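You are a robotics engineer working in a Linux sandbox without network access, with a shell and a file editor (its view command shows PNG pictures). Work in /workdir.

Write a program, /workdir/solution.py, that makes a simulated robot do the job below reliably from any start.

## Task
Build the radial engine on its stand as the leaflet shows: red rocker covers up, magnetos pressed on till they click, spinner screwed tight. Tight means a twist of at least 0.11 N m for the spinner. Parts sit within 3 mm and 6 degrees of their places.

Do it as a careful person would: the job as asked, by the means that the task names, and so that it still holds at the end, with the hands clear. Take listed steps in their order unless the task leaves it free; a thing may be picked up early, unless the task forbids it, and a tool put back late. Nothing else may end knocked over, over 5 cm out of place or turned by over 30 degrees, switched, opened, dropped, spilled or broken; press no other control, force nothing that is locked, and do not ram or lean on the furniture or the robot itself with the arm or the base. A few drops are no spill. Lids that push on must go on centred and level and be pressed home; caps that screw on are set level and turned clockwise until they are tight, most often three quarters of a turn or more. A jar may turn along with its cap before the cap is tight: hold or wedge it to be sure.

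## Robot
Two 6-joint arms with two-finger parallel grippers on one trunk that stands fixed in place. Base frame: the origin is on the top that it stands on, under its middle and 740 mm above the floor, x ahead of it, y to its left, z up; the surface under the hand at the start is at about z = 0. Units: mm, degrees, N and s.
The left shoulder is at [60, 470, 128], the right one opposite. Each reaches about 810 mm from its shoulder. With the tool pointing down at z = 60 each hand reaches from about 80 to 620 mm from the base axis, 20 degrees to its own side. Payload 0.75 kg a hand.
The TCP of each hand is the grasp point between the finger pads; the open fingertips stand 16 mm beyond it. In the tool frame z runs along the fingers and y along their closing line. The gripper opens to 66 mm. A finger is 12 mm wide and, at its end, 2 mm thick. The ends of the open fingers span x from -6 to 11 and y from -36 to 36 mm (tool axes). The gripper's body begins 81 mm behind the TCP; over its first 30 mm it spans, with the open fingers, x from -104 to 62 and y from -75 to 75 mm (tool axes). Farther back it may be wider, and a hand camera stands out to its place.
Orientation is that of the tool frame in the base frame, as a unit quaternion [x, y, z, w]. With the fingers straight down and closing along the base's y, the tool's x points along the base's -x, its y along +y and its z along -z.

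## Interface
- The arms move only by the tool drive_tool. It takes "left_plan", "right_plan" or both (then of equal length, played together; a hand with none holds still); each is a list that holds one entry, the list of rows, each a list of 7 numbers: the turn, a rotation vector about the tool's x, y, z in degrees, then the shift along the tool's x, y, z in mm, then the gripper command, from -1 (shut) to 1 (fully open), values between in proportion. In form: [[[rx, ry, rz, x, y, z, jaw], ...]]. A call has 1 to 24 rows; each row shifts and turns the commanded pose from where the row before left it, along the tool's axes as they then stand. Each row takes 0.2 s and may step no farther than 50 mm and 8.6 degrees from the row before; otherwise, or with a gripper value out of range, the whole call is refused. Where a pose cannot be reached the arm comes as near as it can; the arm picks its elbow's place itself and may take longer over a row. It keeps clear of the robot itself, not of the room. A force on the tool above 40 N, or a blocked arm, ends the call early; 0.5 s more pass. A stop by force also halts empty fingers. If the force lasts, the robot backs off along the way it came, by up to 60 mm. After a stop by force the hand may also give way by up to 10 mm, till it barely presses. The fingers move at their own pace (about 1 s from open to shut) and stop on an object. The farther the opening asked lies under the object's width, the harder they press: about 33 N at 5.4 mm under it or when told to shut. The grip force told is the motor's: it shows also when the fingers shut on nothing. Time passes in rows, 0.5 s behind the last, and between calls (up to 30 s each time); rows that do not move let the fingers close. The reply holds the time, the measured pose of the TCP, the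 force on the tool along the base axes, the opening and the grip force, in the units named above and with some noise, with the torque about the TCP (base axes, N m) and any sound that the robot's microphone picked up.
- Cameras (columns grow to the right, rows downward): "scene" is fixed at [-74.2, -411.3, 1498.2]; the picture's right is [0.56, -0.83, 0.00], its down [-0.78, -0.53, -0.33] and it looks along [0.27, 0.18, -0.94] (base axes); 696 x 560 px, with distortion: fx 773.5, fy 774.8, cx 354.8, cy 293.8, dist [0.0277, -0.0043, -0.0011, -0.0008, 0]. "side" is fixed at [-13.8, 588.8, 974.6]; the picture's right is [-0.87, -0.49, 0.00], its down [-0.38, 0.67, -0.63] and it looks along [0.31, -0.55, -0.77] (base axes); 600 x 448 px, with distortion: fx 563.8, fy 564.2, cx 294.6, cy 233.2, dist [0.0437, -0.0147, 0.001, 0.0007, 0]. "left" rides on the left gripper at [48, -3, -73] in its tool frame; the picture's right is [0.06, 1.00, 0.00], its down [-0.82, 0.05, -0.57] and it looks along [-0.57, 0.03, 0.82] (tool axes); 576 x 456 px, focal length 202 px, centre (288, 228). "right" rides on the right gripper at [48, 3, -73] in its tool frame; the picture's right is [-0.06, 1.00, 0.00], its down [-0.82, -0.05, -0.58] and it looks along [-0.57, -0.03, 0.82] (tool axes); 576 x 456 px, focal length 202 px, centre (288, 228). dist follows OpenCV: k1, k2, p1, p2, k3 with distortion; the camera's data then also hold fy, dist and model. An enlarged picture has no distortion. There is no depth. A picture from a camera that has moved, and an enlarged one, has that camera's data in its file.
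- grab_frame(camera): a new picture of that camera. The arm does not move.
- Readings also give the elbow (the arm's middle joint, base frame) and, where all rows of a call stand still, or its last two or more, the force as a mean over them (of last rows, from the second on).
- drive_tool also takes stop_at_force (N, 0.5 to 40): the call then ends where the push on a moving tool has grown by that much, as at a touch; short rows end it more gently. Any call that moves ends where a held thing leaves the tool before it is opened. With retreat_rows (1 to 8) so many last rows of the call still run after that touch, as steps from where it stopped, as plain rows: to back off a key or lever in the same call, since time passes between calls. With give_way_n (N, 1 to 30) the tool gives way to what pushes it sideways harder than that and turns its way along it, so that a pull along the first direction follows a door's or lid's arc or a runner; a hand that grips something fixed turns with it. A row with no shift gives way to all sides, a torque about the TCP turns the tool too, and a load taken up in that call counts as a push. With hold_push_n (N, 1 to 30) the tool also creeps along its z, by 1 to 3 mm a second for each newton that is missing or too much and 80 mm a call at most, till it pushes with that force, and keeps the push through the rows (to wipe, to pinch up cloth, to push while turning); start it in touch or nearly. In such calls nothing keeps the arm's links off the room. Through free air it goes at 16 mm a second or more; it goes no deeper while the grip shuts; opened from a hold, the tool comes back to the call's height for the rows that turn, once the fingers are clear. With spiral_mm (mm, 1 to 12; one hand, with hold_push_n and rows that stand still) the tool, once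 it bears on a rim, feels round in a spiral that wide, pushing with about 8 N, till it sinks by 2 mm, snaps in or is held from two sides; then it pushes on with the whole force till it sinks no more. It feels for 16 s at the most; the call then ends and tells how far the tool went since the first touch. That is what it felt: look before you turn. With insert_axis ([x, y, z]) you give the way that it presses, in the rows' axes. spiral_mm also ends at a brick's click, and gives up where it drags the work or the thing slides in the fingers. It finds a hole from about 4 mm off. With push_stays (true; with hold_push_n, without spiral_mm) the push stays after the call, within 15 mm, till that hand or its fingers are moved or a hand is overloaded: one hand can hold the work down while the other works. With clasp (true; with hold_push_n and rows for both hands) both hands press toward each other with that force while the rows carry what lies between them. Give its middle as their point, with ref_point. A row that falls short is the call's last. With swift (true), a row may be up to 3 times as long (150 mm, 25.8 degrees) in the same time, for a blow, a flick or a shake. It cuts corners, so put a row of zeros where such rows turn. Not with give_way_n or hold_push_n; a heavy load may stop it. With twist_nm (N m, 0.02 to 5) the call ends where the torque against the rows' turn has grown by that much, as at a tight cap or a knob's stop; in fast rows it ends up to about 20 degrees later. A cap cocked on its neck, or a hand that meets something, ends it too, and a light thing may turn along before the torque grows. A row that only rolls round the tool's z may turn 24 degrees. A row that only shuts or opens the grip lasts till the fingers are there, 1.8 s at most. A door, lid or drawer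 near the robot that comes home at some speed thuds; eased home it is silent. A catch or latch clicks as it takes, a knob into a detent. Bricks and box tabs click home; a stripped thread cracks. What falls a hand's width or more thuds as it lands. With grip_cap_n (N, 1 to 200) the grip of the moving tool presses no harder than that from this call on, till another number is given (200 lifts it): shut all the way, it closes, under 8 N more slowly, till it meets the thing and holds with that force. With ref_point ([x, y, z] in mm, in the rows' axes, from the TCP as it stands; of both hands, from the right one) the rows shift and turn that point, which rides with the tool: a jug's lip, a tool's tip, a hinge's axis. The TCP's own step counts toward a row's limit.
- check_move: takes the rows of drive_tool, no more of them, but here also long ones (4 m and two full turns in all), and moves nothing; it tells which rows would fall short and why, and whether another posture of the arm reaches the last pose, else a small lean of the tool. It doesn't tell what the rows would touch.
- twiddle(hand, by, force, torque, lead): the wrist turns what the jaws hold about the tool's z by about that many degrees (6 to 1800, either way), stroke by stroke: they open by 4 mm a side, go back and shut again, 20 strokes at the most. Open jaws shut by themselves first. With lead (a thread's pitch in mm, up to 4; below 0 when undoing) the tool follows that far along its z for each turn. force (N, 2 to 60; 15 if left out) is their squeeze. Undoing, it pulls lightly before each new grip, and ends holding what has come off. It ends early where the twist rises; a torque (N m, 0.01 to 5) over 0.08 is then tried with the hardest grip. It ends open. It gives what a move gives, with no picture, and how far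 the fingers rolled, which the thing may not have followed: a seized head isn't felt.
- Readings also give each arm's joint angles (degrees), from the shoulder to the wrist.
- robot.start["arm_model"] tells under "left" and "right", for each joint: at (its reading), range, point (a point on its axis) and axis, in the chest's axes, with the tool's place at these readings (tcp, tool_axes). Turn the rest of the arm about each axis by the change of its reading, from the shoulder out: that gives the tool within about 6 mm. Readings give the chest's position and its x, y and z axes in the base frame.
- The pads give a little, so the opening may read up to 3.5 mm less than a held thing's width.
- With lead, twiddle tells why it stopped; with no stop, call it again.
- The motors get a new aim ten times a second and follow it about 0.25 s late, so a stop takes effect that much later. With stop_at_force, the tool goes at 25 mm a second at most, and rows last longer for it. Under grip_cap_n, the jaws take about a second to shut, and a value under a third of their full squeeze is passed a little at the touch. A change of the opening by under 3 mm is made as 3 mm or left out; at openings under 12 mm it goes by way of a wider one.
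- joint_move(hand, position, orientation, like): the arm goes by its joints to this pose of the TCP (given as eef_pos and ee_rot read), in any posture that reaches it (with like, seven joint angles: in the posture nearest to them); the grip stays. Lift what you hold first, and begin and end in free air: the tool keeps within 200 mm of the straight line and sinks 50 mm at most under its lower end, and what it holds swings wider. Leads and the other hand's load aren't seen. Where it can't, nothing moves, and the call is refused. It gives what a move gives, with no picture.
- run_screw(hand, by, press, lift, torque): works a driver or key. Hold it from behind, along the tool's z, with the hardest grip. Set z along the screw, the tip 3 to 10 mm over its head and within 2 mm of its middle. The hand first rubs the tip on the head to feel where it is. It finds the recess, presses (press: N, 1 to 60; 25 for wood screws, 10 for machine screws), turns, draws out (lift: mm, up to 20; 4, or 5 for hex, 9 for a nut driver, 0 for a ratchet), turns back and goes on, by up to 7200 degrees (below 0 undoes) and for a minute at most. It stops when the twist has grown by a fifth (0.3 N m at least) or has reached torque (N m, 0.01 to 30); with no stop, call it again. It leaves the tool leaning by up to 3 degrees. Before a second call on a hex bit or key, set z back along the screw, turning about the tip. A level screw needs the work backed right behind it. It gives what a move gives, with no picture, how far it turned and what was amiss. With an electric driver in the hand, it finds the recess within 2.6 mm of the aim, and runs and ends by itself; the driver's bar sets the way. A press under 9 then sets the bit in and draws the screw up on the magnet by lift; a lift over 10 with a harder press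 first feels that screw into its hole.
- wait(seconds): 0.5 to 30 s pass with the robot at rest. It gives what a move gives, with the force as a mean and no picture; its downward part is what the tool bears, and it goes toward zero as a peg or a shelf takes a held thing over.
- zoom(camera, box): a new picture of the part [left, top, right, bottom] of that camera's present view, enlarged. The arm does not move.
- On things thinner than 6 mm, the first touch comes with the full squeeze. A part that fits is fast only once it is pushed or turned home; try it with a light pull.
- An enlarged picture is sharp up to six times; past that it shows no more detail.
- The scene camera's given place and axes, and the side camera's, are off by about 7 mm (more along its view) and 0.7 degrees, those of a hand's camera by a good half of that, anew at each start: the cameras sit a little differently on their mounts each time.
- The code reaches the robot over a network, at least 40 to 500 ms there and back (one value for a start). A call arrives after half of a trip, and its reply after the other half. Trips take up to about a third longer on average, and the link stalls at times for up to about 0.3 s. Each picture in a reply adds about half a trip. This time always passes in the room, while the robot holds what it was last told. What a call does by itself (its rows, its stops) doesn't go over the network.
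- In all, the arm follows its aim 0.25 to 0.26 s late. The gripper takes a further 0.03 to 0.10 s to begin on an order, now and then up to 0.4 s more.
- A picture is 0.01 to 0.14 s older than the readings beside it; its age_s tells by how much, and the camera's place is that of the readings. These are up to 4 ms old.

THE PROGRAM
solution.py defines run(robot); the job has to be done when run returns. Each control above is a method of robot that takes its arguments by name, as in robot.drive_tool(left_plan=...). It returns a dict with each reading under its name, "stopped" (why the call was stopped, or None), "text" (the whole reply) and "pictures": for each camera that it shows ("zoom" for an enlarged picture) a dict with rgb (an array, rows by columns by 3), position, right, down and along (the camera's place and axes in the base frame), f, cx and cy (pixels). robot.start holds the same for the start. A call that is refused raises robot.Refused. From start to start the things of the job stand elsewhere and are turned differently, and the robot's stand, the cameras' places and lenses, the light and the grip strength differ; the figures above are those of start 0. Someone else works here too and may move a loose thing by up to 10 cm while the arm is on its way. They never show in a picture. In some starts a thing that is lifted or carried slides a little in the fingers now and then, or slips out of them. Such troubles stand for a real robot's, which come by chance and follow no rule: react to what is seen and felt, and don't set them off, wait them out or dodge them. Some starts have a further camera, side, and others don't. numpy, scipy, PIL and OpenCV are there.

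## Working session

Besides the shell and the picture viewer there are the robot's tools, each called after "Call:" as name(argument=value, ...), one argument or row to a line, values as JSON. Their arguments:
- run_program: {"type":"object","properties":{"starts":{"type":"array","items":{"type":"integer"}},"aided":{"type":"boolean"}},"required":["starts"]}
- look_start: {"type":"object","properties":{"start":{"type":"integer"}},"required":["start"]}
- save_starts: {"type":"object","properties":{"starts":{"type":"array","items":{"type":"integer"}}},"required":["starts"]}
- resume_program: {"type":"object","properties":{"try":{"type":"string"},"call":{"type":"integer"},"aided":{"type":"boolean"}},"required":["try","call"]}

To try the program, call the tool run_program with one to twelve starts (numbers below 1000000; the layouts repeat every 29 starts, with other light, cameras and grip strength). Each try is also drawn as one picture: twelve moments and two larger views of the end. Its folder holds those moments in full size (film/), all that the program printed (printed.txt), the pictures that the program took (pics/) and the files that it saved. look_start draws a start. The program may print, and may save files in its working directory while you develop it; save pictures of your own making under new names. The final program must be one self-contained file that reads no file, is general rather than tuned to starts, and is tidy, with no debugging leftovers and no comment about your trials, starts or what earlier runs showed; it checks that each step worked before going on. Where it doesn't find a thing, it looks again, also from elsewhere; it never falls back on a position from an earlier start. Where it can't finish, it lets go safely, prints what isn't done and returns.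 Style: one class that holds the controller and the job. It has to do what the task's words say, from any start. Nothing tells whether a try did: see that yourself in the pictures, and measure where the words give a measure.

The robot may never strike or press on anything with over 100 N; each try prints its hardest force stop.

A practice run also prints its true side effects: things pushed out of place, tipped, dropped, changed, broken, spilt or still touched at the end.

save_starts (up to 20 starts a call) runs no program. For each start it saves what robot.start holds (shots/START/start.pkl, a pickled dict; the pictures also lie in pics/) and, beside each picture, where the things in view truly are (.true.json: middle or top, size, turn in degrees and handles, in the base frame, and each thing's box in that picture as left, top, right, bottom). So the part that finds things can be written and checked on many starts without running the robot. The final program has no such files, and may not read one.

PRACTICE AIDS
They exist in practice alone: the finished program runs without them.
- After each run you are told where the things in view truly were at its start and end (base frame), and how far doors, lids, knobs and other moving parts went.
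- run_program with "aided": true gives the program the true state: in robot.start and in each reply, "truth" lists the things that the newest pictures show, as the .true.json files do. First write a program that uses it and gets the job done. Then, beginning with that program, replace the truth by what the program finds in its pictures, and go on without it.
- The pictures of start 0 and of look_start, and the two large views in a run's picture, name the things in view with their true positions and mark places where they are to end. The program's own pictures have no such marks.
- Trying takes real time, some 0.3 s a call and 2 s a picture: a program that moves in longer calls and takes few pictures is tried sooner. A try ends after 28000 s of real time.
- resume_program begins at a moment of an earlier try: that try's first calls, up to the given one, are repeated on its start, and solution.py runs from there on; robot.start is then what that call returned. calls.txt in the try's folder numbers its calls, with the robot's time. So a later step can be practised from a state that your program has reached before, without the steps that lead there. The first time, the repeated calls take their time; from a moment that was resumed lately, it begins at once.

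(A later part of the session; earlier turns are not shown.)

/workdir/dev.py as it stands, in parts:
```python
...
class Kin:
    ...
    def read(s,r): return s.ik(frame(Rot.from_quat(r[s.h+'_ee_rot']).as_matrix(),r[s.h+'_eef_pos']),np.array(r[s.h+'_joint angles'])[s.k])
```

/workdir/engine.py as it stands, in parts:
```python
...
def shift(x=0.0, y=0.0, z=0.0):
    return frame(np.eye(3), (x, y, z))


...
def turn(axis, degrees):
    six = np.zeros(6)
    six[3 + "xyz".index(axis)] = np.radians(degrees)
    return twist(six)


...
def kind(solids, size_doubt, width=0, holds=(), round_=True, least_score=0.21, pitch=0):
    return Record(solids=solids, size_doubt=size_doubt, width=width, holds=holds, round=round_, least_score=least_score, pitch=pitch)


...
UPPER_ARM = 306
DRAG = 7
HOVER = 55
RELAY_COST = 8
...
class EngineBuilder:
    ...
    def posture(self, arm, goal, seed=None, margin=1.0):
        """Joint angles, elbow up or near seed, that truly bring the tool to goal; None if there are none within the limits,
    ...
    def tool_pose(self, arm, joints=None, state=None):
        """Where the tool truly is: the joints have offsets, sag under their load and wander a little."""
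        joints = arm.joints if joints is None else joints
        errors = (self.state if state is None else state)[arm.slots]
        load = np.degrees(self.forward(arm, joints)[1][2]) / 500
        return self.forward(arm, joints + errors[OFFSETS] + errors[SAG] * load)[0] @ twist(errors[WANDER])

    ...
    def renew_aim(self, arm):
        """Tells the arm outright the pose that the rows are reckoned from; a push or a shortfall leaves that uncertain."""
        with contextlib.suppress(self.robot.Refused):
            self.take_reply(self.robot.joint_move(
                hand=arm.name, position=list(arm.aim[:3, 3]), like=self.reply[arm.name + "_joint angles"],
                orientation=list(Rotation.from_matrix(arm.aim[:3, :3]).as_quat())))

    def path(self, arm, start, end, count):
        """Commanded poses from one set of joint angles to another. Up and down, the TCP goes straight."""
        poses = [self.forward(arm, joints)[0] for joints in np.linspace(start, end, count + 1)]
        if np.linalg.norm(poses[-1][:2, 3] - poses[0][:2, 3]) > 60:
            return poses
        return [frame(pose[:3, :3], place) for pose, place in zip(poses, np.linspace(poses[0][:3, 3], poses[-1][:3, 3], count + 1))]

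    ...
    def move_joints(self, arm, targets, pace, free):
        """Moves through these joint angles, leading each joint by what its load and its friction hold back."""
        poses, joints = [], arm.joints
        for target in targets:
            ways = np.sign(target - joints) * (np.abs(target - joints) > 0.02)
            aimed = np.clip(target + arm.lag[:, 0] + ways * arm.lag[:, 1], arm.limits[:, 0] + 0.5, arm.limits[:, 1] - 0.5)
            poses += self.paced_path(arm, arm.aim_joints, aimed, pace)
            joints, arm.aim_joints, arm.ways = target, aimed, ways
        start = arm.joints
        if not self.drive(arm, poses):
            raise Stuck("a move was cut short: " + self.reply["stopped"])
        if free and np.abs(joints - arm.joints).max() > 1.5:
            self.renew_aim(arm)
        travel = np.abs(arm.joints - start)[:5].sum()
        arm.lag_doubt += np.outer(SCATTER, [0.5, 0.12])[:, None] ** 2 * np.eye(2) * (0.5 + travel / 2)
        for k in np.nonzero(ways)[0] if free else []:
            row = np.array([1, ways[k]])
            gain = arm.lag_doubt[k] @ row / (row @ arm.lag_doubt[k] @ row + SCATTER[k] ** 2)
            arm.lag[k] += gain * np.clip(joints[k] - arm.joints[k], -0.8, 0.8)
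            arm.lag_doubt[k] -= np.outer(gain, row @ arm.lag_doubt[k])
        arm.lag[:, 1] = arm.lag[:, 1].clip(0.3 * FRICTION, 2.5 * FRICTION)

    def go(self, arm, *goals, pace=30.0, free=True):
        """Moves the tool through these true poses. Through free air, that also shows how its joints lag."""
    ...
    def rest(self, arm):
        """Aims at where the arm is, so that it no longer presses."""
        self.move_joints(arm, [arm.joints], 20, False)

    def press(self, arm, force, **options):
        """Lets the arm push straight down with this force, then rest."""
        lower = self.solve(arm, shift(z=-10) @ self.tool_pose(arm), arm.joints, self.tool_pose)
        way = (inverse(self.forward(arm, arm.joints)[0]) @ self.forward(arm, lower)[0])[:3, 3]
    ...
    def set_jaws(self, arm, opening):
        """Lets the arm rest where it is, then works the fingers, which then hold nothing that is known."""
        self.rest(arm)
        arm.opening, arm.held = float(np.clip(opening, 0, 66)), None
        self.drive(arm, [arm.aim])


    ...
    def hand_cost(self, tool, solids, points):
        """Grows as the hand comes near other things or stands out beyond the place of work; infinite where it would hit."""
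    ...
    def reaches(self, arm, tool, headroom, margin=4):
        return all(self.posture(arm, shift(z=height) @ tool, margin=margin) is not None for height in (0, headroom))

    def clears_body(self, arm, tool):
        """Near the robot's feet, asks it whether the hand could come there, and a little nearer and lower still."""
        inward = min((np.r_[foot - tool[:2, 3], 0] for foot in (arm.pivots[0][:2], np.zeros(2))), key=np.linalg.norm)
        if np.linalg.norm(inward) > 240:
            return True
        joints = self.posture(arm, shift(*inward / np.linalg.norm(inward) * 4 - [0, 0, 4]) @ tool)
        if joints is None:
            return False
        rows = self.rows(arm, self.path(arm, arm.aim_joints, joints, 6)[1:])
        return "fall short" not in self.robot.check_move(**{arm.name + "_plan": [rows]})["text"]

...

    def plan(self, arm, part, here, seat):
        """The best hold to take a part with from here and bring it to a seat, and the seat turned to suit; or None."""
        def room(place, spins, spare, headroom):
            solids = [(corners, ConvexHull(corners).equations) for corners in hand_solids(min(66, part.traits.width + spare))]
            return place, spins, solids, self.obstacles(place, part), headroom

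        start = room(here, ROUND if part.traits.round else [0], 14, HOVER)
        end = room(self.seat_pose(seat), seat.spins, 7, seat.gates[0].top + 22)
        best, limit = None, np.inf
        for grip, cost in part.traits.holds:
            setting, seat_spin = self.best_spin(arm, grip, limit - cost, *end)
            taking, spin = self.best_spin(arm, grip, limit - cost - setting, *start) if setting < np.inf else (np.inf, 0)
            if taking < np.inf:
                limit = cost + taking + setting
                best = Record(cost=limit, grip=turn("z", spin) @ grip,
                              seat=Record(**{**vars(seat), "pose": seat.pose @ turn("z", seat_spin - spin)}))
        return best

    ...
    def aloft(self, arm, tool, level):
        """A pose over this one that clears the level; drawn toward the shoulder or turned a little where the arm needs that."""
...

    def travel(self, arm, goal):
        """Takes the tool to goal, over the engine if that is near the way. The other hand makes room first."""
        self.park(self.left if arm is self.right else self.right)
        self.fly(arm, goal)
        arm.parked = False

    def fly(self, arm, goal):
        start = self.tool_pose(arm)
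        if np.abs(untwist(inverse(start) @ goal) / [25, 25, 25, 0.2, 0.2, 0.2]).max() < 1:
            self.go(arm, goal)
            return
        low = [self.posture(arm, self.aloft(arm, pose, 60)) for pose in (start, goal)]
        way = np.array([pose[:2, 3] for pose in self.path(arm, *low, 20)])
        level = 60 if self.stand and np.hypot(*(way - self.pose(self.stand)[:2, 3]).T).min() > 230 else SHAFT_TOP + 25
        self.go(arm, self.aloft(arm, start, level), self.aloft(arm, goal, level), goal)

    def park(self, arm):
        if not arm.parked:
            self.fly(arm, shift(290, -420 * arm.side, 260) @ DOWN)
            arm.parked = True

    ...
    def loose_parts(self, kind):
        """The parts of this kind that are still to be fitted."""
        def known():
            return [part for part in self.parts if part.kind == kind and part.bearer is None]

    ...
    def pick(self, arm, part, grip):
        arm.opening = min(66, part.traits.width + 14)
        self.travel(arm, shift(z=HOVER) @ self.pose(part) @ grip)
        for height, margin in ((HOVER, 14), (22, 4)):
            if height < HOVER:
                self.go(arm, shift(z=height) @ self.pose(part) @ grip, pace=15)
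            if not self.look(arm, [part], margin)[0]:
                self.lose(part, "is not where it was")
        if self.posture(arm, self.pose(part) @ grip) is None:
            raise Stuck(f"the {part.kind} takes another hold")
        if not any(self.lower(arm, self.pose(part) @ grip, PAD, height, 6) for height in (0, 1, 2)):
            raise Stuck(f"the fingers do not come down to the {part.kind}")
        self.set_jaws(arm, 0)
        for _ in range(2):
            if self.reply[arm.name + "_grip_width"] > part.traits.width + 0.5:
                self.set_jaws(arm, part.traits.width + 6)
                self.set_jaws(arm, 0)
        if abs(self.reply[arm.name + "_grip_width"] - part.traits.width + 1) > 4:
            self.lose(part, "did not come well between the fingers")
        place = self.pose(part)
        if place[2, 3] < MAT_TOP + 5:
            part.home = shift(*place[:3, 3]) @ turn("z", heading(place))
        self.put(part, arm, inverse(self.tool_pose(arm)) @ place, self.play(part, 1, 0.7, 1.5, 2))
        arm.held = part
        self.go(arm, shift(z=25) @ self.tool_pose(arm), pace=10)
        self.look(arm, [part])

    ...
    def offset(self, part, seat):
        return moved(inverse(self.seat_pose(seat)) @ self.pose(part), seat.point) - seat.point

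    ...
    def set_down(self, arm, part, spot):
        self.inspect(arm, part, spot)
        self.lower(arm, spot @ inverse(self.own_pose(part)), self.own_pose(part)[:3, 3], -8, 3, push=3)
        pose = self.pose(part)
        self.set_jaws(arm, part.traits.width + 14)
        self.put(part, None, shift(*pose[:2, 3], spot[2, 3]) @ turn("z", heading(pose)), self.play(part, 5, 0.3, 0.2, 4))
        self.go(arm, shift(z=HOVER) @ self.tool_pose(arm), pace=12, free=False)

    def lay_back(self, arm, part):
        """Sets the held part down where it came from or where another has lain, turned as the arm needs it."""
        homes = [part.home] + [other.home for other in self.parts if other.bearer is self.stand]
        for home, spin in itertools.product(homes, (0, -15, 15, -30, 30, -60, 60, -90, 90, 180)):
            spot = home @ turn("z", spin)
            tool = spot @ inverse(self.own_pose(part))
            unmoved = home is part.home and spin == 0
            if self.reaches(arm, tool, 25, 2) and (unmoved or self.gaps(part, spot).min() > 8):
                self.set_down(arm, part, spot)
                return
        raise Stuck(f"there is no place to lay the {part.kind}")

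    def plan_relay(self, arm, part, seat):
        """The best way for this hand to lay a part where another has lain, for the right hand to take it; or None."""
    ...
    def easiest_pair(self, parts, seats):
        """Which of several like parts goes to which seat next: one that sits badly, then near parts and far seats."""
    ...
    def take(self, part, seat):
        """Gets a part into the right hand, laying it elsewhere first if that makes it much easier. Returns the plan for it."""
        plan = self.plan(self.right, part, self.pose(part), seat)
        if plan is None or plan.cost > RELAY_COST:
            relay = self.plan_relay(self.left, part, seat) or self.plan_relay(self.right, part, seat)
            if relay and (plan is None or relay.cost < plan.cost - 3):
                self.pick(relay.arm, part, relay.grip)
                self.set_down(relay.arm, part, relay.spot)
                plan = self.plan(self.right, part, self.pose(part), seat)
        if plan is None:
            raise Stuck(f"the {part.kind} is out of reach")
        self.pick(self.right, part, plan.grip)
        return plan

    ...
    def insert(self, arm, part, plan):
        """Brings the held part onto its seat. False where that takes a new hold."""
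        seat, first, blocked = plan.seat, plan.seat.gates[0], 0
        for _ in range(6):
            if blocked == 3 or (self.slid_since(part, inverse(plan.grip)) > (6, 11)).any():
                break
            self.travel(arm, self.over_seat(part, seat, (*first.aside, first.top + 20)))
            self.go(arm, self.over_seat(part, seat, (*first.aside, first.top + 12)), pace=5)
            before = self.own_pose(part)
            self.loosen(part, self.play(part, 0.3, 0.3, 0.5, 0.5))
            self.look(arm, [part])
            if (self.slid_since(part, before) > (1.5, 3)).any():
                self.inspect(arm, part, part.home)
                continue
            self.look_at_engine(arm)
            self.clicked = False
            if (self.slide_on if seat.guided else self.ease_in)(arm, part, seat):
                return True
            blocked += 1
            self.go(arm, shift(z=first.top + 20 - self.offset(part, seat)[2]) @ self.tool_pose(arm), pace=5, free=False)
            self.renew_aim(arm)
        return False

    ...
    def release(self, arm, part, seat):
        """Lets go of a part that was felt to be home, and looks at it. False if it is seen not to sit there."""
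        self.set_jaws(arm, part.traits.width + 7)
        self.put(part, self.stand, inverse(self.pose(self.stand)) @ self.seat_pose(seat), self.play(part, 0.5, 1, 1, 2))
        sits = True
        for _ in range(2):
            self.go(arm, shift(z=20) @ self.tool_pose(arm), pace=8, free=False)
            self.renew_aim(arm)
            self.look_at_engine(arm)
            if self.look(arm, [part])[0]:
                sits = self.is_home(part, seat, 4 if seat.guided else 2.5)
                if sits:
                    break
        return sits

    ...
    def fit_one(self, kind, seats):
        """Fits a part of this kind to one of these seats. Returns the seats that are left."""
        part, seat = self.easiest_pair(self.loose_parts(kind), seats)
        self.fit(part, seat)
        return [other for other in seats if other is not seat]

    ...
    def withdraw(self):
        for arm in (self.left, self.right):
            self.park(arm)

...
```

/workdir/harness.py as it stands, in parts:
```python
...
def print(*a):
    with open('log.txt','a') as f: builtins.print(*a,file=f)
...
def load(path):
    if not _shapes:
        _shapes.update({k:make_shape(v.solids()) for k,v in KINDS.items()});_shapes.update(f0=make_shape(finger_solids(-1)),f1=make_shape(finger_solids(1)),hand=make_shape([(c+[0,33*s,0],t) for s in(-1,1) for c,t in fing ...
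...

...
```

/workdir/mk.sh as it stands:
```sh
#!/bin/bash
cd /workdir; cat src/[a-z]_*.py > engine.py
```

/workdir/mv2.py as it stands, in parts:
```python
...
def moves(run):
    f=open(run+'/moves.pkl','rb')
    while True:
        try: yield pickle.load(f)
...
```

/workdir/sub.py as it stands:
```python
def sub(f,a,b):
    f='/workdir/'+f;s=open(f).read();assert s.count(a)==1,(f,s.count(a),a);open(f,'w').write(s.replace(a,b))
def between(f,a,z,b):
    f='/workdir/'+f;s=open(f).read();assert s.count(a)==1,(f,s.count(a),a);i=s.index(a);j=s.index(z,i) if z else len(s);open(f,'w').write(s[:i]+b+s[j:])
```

```bash
cd /workdir; cat > bl.py <<'E'
import sys,glob,re
for f in sorted(glob.glob(f'/workdir/runs/{sys.argv[1]}*/log.txt')):
    L=open(f).read().split('\n');kind='';out=[];last=None;mode=''
    for l in L:
        if l.startswith('STEP'): kind=l.split()[2]
        elif l.startswith('PICK'): mode='pick'
        elif l.startswith('in hand'): mode='in'
        elif l.startswith('   s '): last=l
        elif l.startswith('  lower to') and l.endswith('False') and '-8.0' not in l:
            p=last.split('|');h=p[1].split()[-1];F=re.findall(r'-?[\d.]+',p[3])[2]
            if not(mode=='in' and float(h)<1.5): out.append(f'{kind[:4]}{"(pick)" if mode=="pick" else ""}@{h}/{F}N')
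        elif l.startswith('slid False'): out.append('FAIL')
        elif l.startswith('left False'): out.append('BADSIT')
        elif 'went since' in l and kind!='magneto': out.append('sp')
    print(f.split('/')[-2],' '.join(out))
E
python3 bl.py 031; python3 bl.py 025; python3 bl.py 026
```

```text
031_start29 drum@90.0/13.1N sp cove@65.1/13.7N sp sun@47.5/16.1N sp prop@15.6/16.1N sp FAIL prop@15.5/14.9N sp
031_start30 FAIL cyli@13.8/15.2N sun@47.6/13.4N sp prop@16.0/14.2N sp
031_start36 drum@89.7/15.9N sp drum@80.9/12.9N sp cyli@14.0/1.8N cove@2.2/15.0N sp magn(pick)@3.4/4.9N magn(pick)@2.0/3.9N sun@47.5/13.9N sp nose@38.7/9.4N sp nose@25.1/9.2N sp
031_start37 drum@90.1/11.2N cyli@14.0/13.3N sun@46.8/11.0N sp
031_start38 drum@89.9/14.1N sp drum@80.6/15.4N sp sun@47.2/16.7N sp nose@24.0/13.5N sp prop@15.5/13.4N sp
031_start41 cyli@14.3/7.4N
031_start46 cove@65.5/17.0N sp nose@24.5/18.7N sp nose@11.4/12.1N sp
031_start51 drum@89.9/14.3N sp cyli@13.5/7.2N cyli@13.5/14.6N cove@65.5/12.0N sp plan@11.9/8.8N sp FAIL plan@9.1/16.7N sp nose@24.7/13.9N sp prop@15.9/14.4N sp
026_start29 cyli@9.8/23.6N cyli@10.5/20.9N cyli@10.7/23.1N cyli@10.9/7.1N FAIL cove@64.8/11.0N sp
026_start30 magn(pick)@7.1/4.2N magn(pick)@21.5/2.5N magn(pick)@18.2/4.5N magn(pick)@18.4/4.3N magn(pick)@18.5/4.3N magn(pick)@15.7/2.4N magn(pick)@33.1/3.5N
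026_start36 drum@90.2/10.1N sp cyli@29.2/-1.4N cyli(pick)@11.6/1.5N magn(pick)@6.6/5.6N magn@10.7/9.4N magn(pick)@19.3/2.4N magn(pick)@19.0/4.0N magn(pick)@20.3/4.8N
026_start38 drum@89.3/14.8N sp cyli@11.1/23.7N cyli@4.9/16.1N FAIL
026_start41 cyli@13.8/16.8N cove@66.3/8.7N sp
026_start56 ring(pick)@0.5/19.5N cove@66.3/9.1N sp plan@11.2/9.8N sp sun@47.5/12.5N sp nose@24.1/12.6N sp
```

```bash
cd /workdir; cat > t17.py <<'E'
import pickle,glob,numpy as np
np.set_printoptions(precision=2,suppress=True,linewidth=200)
R=[]
for f in sorted(glob.glob('runs/031*/moves.pkl')):
    with open(f,'rb') as h:
        while True:
            try: m=pickle.load(h)
            except EOFError: break
            if m['caller']=='rest':
                d=m['J']@(m['q']-m['q0']);R.append((np.linalg.norm(d[:3]),np.abs(m['q']-m['q0']).max(),f[5:16],m['t'],m['held'],d[:3]))
R.sort(key=lambda r:-r[0]);print(len(R),np.percentile([r[0] for r in R],[50,90,99]))
for r in R[:14]: print(r)
E
python3 t17.py
```

```text
464 [0.3  1.21 2.79]
(np.float64(15.235198689877508), np.float64(4.179225627762143), '031_start36', 882.0, None, array([ 3.81, -0.88, 14.72]))
(np.float64(3.786402629436394), np.float64(0.47729701510614575), '031_start51', 1163.5, None, array([-1.1 ,  1.71, -3.19]))
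(np.float64(3.7054260002347736), np.float64(0.6009216514189344), '031_start38', 1415.5, 'propeller', array([-0.21, -0.01,  3.7 ]))
(np.float64(3.3062562513958746), np.float64(0.5335435714301582), '031_start36', 527.0, None, array([-0.11, -0.21, -3.3 ]))
(np.float64(2.9089605893480748), np.float64(0.3635585663608225), '031_start29', 1226.4, 'propeller', array([ 0.09, -0.21,  2.9 ]))
(np.float64(2.7182156499438532), np.float64(0.34883667978587596), '031_start36', 1257.0, 'nose', array([ 0.29, -0.  ,  2.7 ]))
(np.float64(2.63398171030453), np.float64(0.3592112904022553), '031_start30', 1265.3, 'propeller', array([ 0.39, -0.1 ,  2.6 ]))
(np.float64(2.6019429765721385), np.float64(0.3114277700360404), '031_start36', 660.6, None, array([0.1 , 0.99, 2.4 ]))
(np.float64(2.548633071816154), np.float64(0.5127338305783553), '031_start41', 251.4, None, array([0.5 , 0.69, 2.4 ]))
(np.float64(2.508932455788955), np.float64(0.42157425058118747), '031_start41', 230.5, 'cylinder', array([-0.01,  0.19,  2.5 ]))
(np.float64(2.480741501545165), np.float64(0.4262013865357517), '031_start37', 377.0, None, array([-1.5 , -1.4 , -1.39]))
(np.float64(2.422383113511374), np.float64(0.42844985048827766), '031_start41', 249.7, None, array([0.3 , 0.69, 2.3 ]))
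(np.float64(2.420523577042641), np.float64(0.41938752360164955), '031_start37', 641.4, None, array([-0.1 , -0.31, -2.4 ]))
(np.float64(2.3272248879680832), np.float64(0.41166218460076465), '031_start41', 485.6, None, array([0.3 , 0.69, 2.2 ]))
```

```bash
cd /workdir; for k in ring drum cylinder cover magneto planet sun nose propeller spinner; do echo -n "$k: "; cat runs/031*/log.txt runs/02[56]*/log.txt | grep -E '^(PICK|in hand)' | grep -A1 "PICK [a-z]* $k" | grep 'in hand' | awk '{print $(NF-1)}' | sort -n | uniq -c | awk '{printf "%s(%s) ",$2,$1}'; echo; done; awk '/STEP 3 cyl/{f=1} f' runs/031_start41/log.txt | grep -v '^  \[' | head -32 | cut -c1-150
```

```text
ring: 13.6(2) 13.7(1) 13.9(1) 14.1(1) 14.2(6) 14.3(2) 14.4(1) 
drum: 20.7(1) 20.8(8) 20.9(2) 21.0(3) 
cylinder: 26.8(34) 26.9(29) 27.0(24) 28.1(1) 28.2(2) 28.4(1) 28.5(2) 28.6(4) 28.8(1) 28.9(2) 
cover: 56.9(1) 57.0(9) 57.1(2) 
magneto: 14.3(2) 14.4(2) 14.5(1) 14.6(4) 14.7(2) 14.8(7) 14.9(2) 15.0(3) 15.2(1) 
planet: 14.6(6) 14.7(9) 14.8(11) 
sun: 13.9(1) 14.4(1) 14.5(1) 14.6(1) 14.7(1) 14.8(1) 16.2(1) 16.4(1) 
nose: 56.1(1) 56.2(1) 56.3(1) 56.5(1) 56.6(1) 56.8(2) 57.0(1) 
propeller: 28.2(1) 28.8(11) 28.9(5) 29.0(3) 29.1(2) 
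spinner: 27.8(1) 28.6(1) 28.8(3) 28.9(1) 29.0(1) 29.1(1) 
STEP 3 cylinder
PICK right cylinder [266. -19.   8.] tool z [-0.29  0.04 -0.96] yaw 111
   s -6.0 | -0.02 -0.03   16.0 | -0.05 -0.17  0.06 | F [1.2, 0.5, 4.3] w 40.7
   s -6.0 | -0.72  0.42    9.8 | -0.15  0.29  0.09 | F [0.0, 1.9, 4.6] w 40.7
   s -6.0 | -0.31  0.30    3.5 | -0.15  0.29  0.10 | F [0.3, 1.3, 4.4] w 40.7
   s -3.5 | -0.07  0.13   -0.4 |  0.03  0.16  0.08 | F [1.4, 1.3, 4.3] w 40.7
  lower to 0.0 -> True
   STOPPED 263 drive_tool stopped in row 4 (right hand): the held thing left the tool; the commanded pose is now the measured one
!! Trying again: the cylinder slipped out of the fingers.
STEP 3 cylinder
SEARCH ['cyl'] [267. -21.] 1
FOUND cylinder [262. -20.] -72 -> [261.3 -18.9   8.3] -68 overlap 0.00
PICK right cylinder [261. -19.   8.] tool z [-0.29  0.03 -0.96] yaw 112
   s -6.0 | -0.51 -0.21    6.6 | -0.43  0.32  0.00 | F [1.2, 1.6, 4.5] w 40.7
   s -6.0 | -0.44 -0.48   -0.4 | -0.19  0.05  0.08 | F [0.3, 1.5, 4.4] w 40.7
  lower to 0.0 -> True
in hand [ 0.01 -0.54 -0.77 -0.18  0.03 -1.78] 28.6 33.5
   s -2.2 |  2.50 -0.92   30.5 | -0.21 -0.25  0.11 | F [14.5, 11.6, 0.9] w 28.6
   s -2.2 |  2.45 -0.22   28.9 | -0.04 -0.14  0.41 | F [14.3, 12.9, 1.2] w 28.6
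   s -2.2 |  2.32 -0.29   27.8 | -0.04 -0.11  0.56 | F [14.3, 13.5, 1.0] w 28.6
   s -2.2 |  0.88  0.97   25.4 |  0.25  0.11  0.14 | F [12.9, 12.0, 1.0] w 28.6
   s -2.2 |  0.66 -0.38   21.9 | -0.06 -0.20 -0.04 | F [-4.5, -3.6, -1.6] w 28.6
   s -2.2 |  0.66 -0.38   22.0 | -0.06 -0.20 -0.04 | F [-5.1, -4.3, -0.3] w 28.6
   s -2.2 |  0.74 -0.56   21.9 | -0.03 -0.09 -0.06 | F [-4.6, -3.8, 0.7] w 28.6
   s -1.5 |  1.30 -0.73   21.3 | -0.10 -0.32 -0.13 | F [-3.9, -3.1, 2.4] w 28.6
   s -1.5 |  1.84 -0.68   20.9 | -0.01 -0.44 -0.01 | F [-2.3, -1.8, 3.4] w 28.6
   s -1.5 |  1.66 -0.10   17.0 |  0.03  0.16  0.05 | F [-11.9, -11.5, -2.4] w 28.6
  lower to 18.7 -> True
  lower to 18.8 -> True
   s -0.0 |  0.82 -0.00   16.1 |  0.05  0.23 -0.21 | F [15.3, 14.1, 1.5] w 28.6
   s -2.2 |  0.91 -0.05   15.5 |  0.05  0.23 -0.21 | F [13.0, 12.3, 0.8] w 28.6
   s -2.2 |  0.79 -0.43   12.6 |  0.14 -0.36 -0.02 | F [17.0, 13.8, 0.8] w 28.6
```

```bash
cd /workdir; cat > t18.py <<'E'
import glob,re,numpy as np,collections
D=collections.defaultdict(list)
for f in sorted(glob.glob('runs/031*/log.txt')+glob.glob('runs/02[56]*/log.txt')):
    p=None
    for l in open(f):
        if l.startswith('PICK'): p=l
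        if l.startswith('in hand') and 'cylinder' in p:
            n=[float(v) for v in re.findall(r'-?\d+\.?\d*',p)];z=np.array(n[3:6]);a=np.radians(n[6])
            t=np.degrees(np.arcsin(z[:2]@[np.cos(a),np.sin(a)]));r=np.degrees(np.arcsin(z[:2]@[-np.sin(a),np.cos(a)]))
            D[(round(t/2)*2,round(r/5)*5)].append(float(l.split()[-2]))
for k,v in sorted(D.items()): print(k,len(v),sorted(set(v)))
E
python3 t18.py
```

```text
(-32, 0) 4 [27.0]
(-24, 0) 6 [26.9, 27.0]
(-18, -15) 3 [28.1, 28.2, 28.5]
(-18, 0) 46 [26.8, 26.9, 27.0]
(-18, 15) 2 [28.2, 28.6]
(8, -15) 3 [28.4, 28.6, 28.9]
(8, 0) 30 [26.8, 26.9, 27.0]
(8, 15) 5 [28.5, 28.6, 28.8, 28.9]
(14, 0) 1 [26.9]
```

```bash
cd /workdir; cat > ed.py <<'E'
from sub import *
sub('src/e_core.py','''        """Aims at where the arm is, so that it no longer presses."""
        self.move_joints(arm, [arm.joints], 20, False)
''','''        """Aims at where the arm is, so that it no longer presses."""
        joints = arm.joints
        self.move_joints(arm, [joints], 20, False)
        if np.abs(arm.joints - joints).max() > ASTRAY:
            self.renew_aim(arm)
''')
sub('src/e_core.py',"np.abs(joints - arm.joints).max() > 1.5:","np.abs(joints - arm.joints).max() > ASTRAY:")
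sub('src/e_core.py',"DRAG = 7\n","ASTRAY = 1.5\nDRAG = 7\n")
sub('src/e_core.py','''        """Lets the arm rest where it is, then works the fingers, which then hold nothing that is known."""
        self.rest(arm)
''','''        """Works the fingers, which then hold nothing that is known."""
''')
between('src/f_plan.py','    def clears_body','    def plan(','''    def body_cost(self, arm, tool):
        """Near the robot's feet, asks it how much nearer and lower than this the hand could come. Infinite if hardly at all."""
        inward = min((np.r_[foot - tool[:2, 3], 0] for foot in (arm.pivots[0][:2], np.zeros(2))), key=np.linalg.norm)
        if np.linalg.norm(inward) > 240:
            return 0
        for margin, cost in ((9, 0), (4, 1.5)):
            joints = self.posture(arm, shift(*(inward / np.linalg.norm(inward) - [0, 0, 1]) * margin) @ tool)
            if joints is not None:
                rows = self.rows(arm, self.path(arm, arm.aim_joints, joints, 6)[1:])
                if "fall short" not in self.robot.check_move(**{arm.name + "_plan": [rows]})["text"]:
                    return cost
        return np.inf

    def best_spin(self, arm, grip, limit, place, spins, solids, points, headroom):
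        """The cost and the angle of the best way to turn a hold about the upright axis of a place, if it is under the limit."""
        tools, best = {spin: place @ turn("z", spin) @ grip for spin in spins}, (limit, 0)
        for cost, spin in sorted((self.hand_cost(tool, solids, points), spin) for spin, tool in tools.items()):
            if cost < best[0] and self.reaches(arm, tools[spin], headroom):
                best = min(best, (cost + self.body_cost(arm, tools[spin]), spin))
        return best if best[0] < limit else (np.inf, 0)

''')
sub('src/f_plan.py','''    def travel(self, arm, goal):''','''    def climb(self, arm, tool, height):
        """The highest pose that the arm reaches within this height straight over another; a list of one or none."""
        poses = (shift(z=up) @ tool for up in np.arange(height, 0, -5))
        return list(itertools.islice((pose for pose in poses if self.posture(arm, pose, margin=2) is not None), 1))

    def rise(self, arm, height, pace, free=False):
        for pose in self.climb(arm, self.tool_pose(arm), height):
            self.go(arm, pose, pace=pace, free=free)

    def way_up(self, arm, tool, level):
        """Poses from this one to one that clears the level; straight up as far as that goes."""
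        top = self.aloft(arm, tool, level)
        drawn = np.linalg.norm(top[:2, 3] - tool[:2, 3]) > 1
        return (self.climb(arm, tool, top[2, 3] - tool[2, 3]) if drawn else []) + [top]

    def travel(self, arm, goal):''')
sub('src/f_plan.py',"self.go(arm, self.aloft(arm, start, level), self.aloft(arm, goal, level), goal)","self.go(arm, *self.way_up(arm, start, level), *reversed(self.way_up(arm, goal, level)), goal)")
sub('src/g_job.py','''        self.set_jaws(arm, 0)
        for _ in range(2):
            if self.reply[arm.name + "_grip_width"] > part.traits.width + 0.5:
                self.set_jaws(arm, part.traits.width + 6)
                self.set_jaws(arm, 0)
''','''        if self.reply[arm.name + "_ft_force"][2] > DRAG:
            self.rest(arm)
        self.set_jaws(arm, 0)
''')
sub('src/g_job.py',"        self.go(arm, shift(z=25) @ self.tool_pose(arm), pace=10)\n","        self.rise(arm, 25, 10, free=True)\n")
sub('src/g_job.py','''        pose = self.pose(part)
        self.set_jaws(arm, part.traits.width + 14)
''','''        self.rest(arm)
        pose = self.pose(part)
        self.set_jaws(arm, part.traits.width + 14)
''')
sub('src/g_job.py',"        self.go(arm, shift(z=HOVER) @ self.tool_pose(arm), pace=12, free=False)\n","        self.rise(arm, HOVER, 12)\n")
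sub('src/g_job.py',"if self.reaches(arm, tool, 25, 2) and (unmoved","if self.reaches(arm, tool, 40, 2) and (unmoved")
sub('src/g_job.py','''            relay = self.plan_relay(self.left''','''            self.withdraw()
            relay = self.plan_relay(self.left''')
sub('src/g_job.py','''                self.set_down(relay.arm, part, relay.spot)
''','''                self.set_down(relay.arm, part, relay.spot)
                self.park(self.left)
''')
sub('src/g_job.py',"            self.go(arm, shift(z=first.top + 20 - self.offset(part, seat)[2]) @ self.tool_pose(arm), pace=5, free=False)\n","            self.rise(arm, first.top + 20 - self.offset(part, seat)[2], 5)\n")
sub('src/g_job.py','''        self.set_jaws(arm, part.traits.width + 7)
''','''        self.rest(arm)
        self.set_jaws(arm, part.traits.width + 7)
''')
sub('src/g_job.py',"            self.go(arm, shift(z=20) @ self.tool_pose(arm), pace=8, free=False)\n","            self.rise(arm, 20, 8)\n")
sub('src/g_job.py','''        part, seat = self.easiest_pair(self.loose_parts(kind), seats)
''','''        parts = self.loose_parts(kind)
        self.park(self.left)
        part, seat = self.easiest_pair(parts, seats)
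''')
E
python3 ed.py && ./mk.sh && python3 -c "import harness"; grep -n "set_jaws" engine.py
```

```text
965:    def set_jaws(self, arm, opening):
1215:        self.set_jaws(arm, 0)
1250:        self.set_jaws(arm, part.traits.width + 14)
1398:        self.set_jaws(arm, part.traits.width + 7)
1437:            self.set_jaws(arm, 0)
1485:                self.set_jaws(arm, self.reply[arm.name + "_grip_width"] + 14)
```

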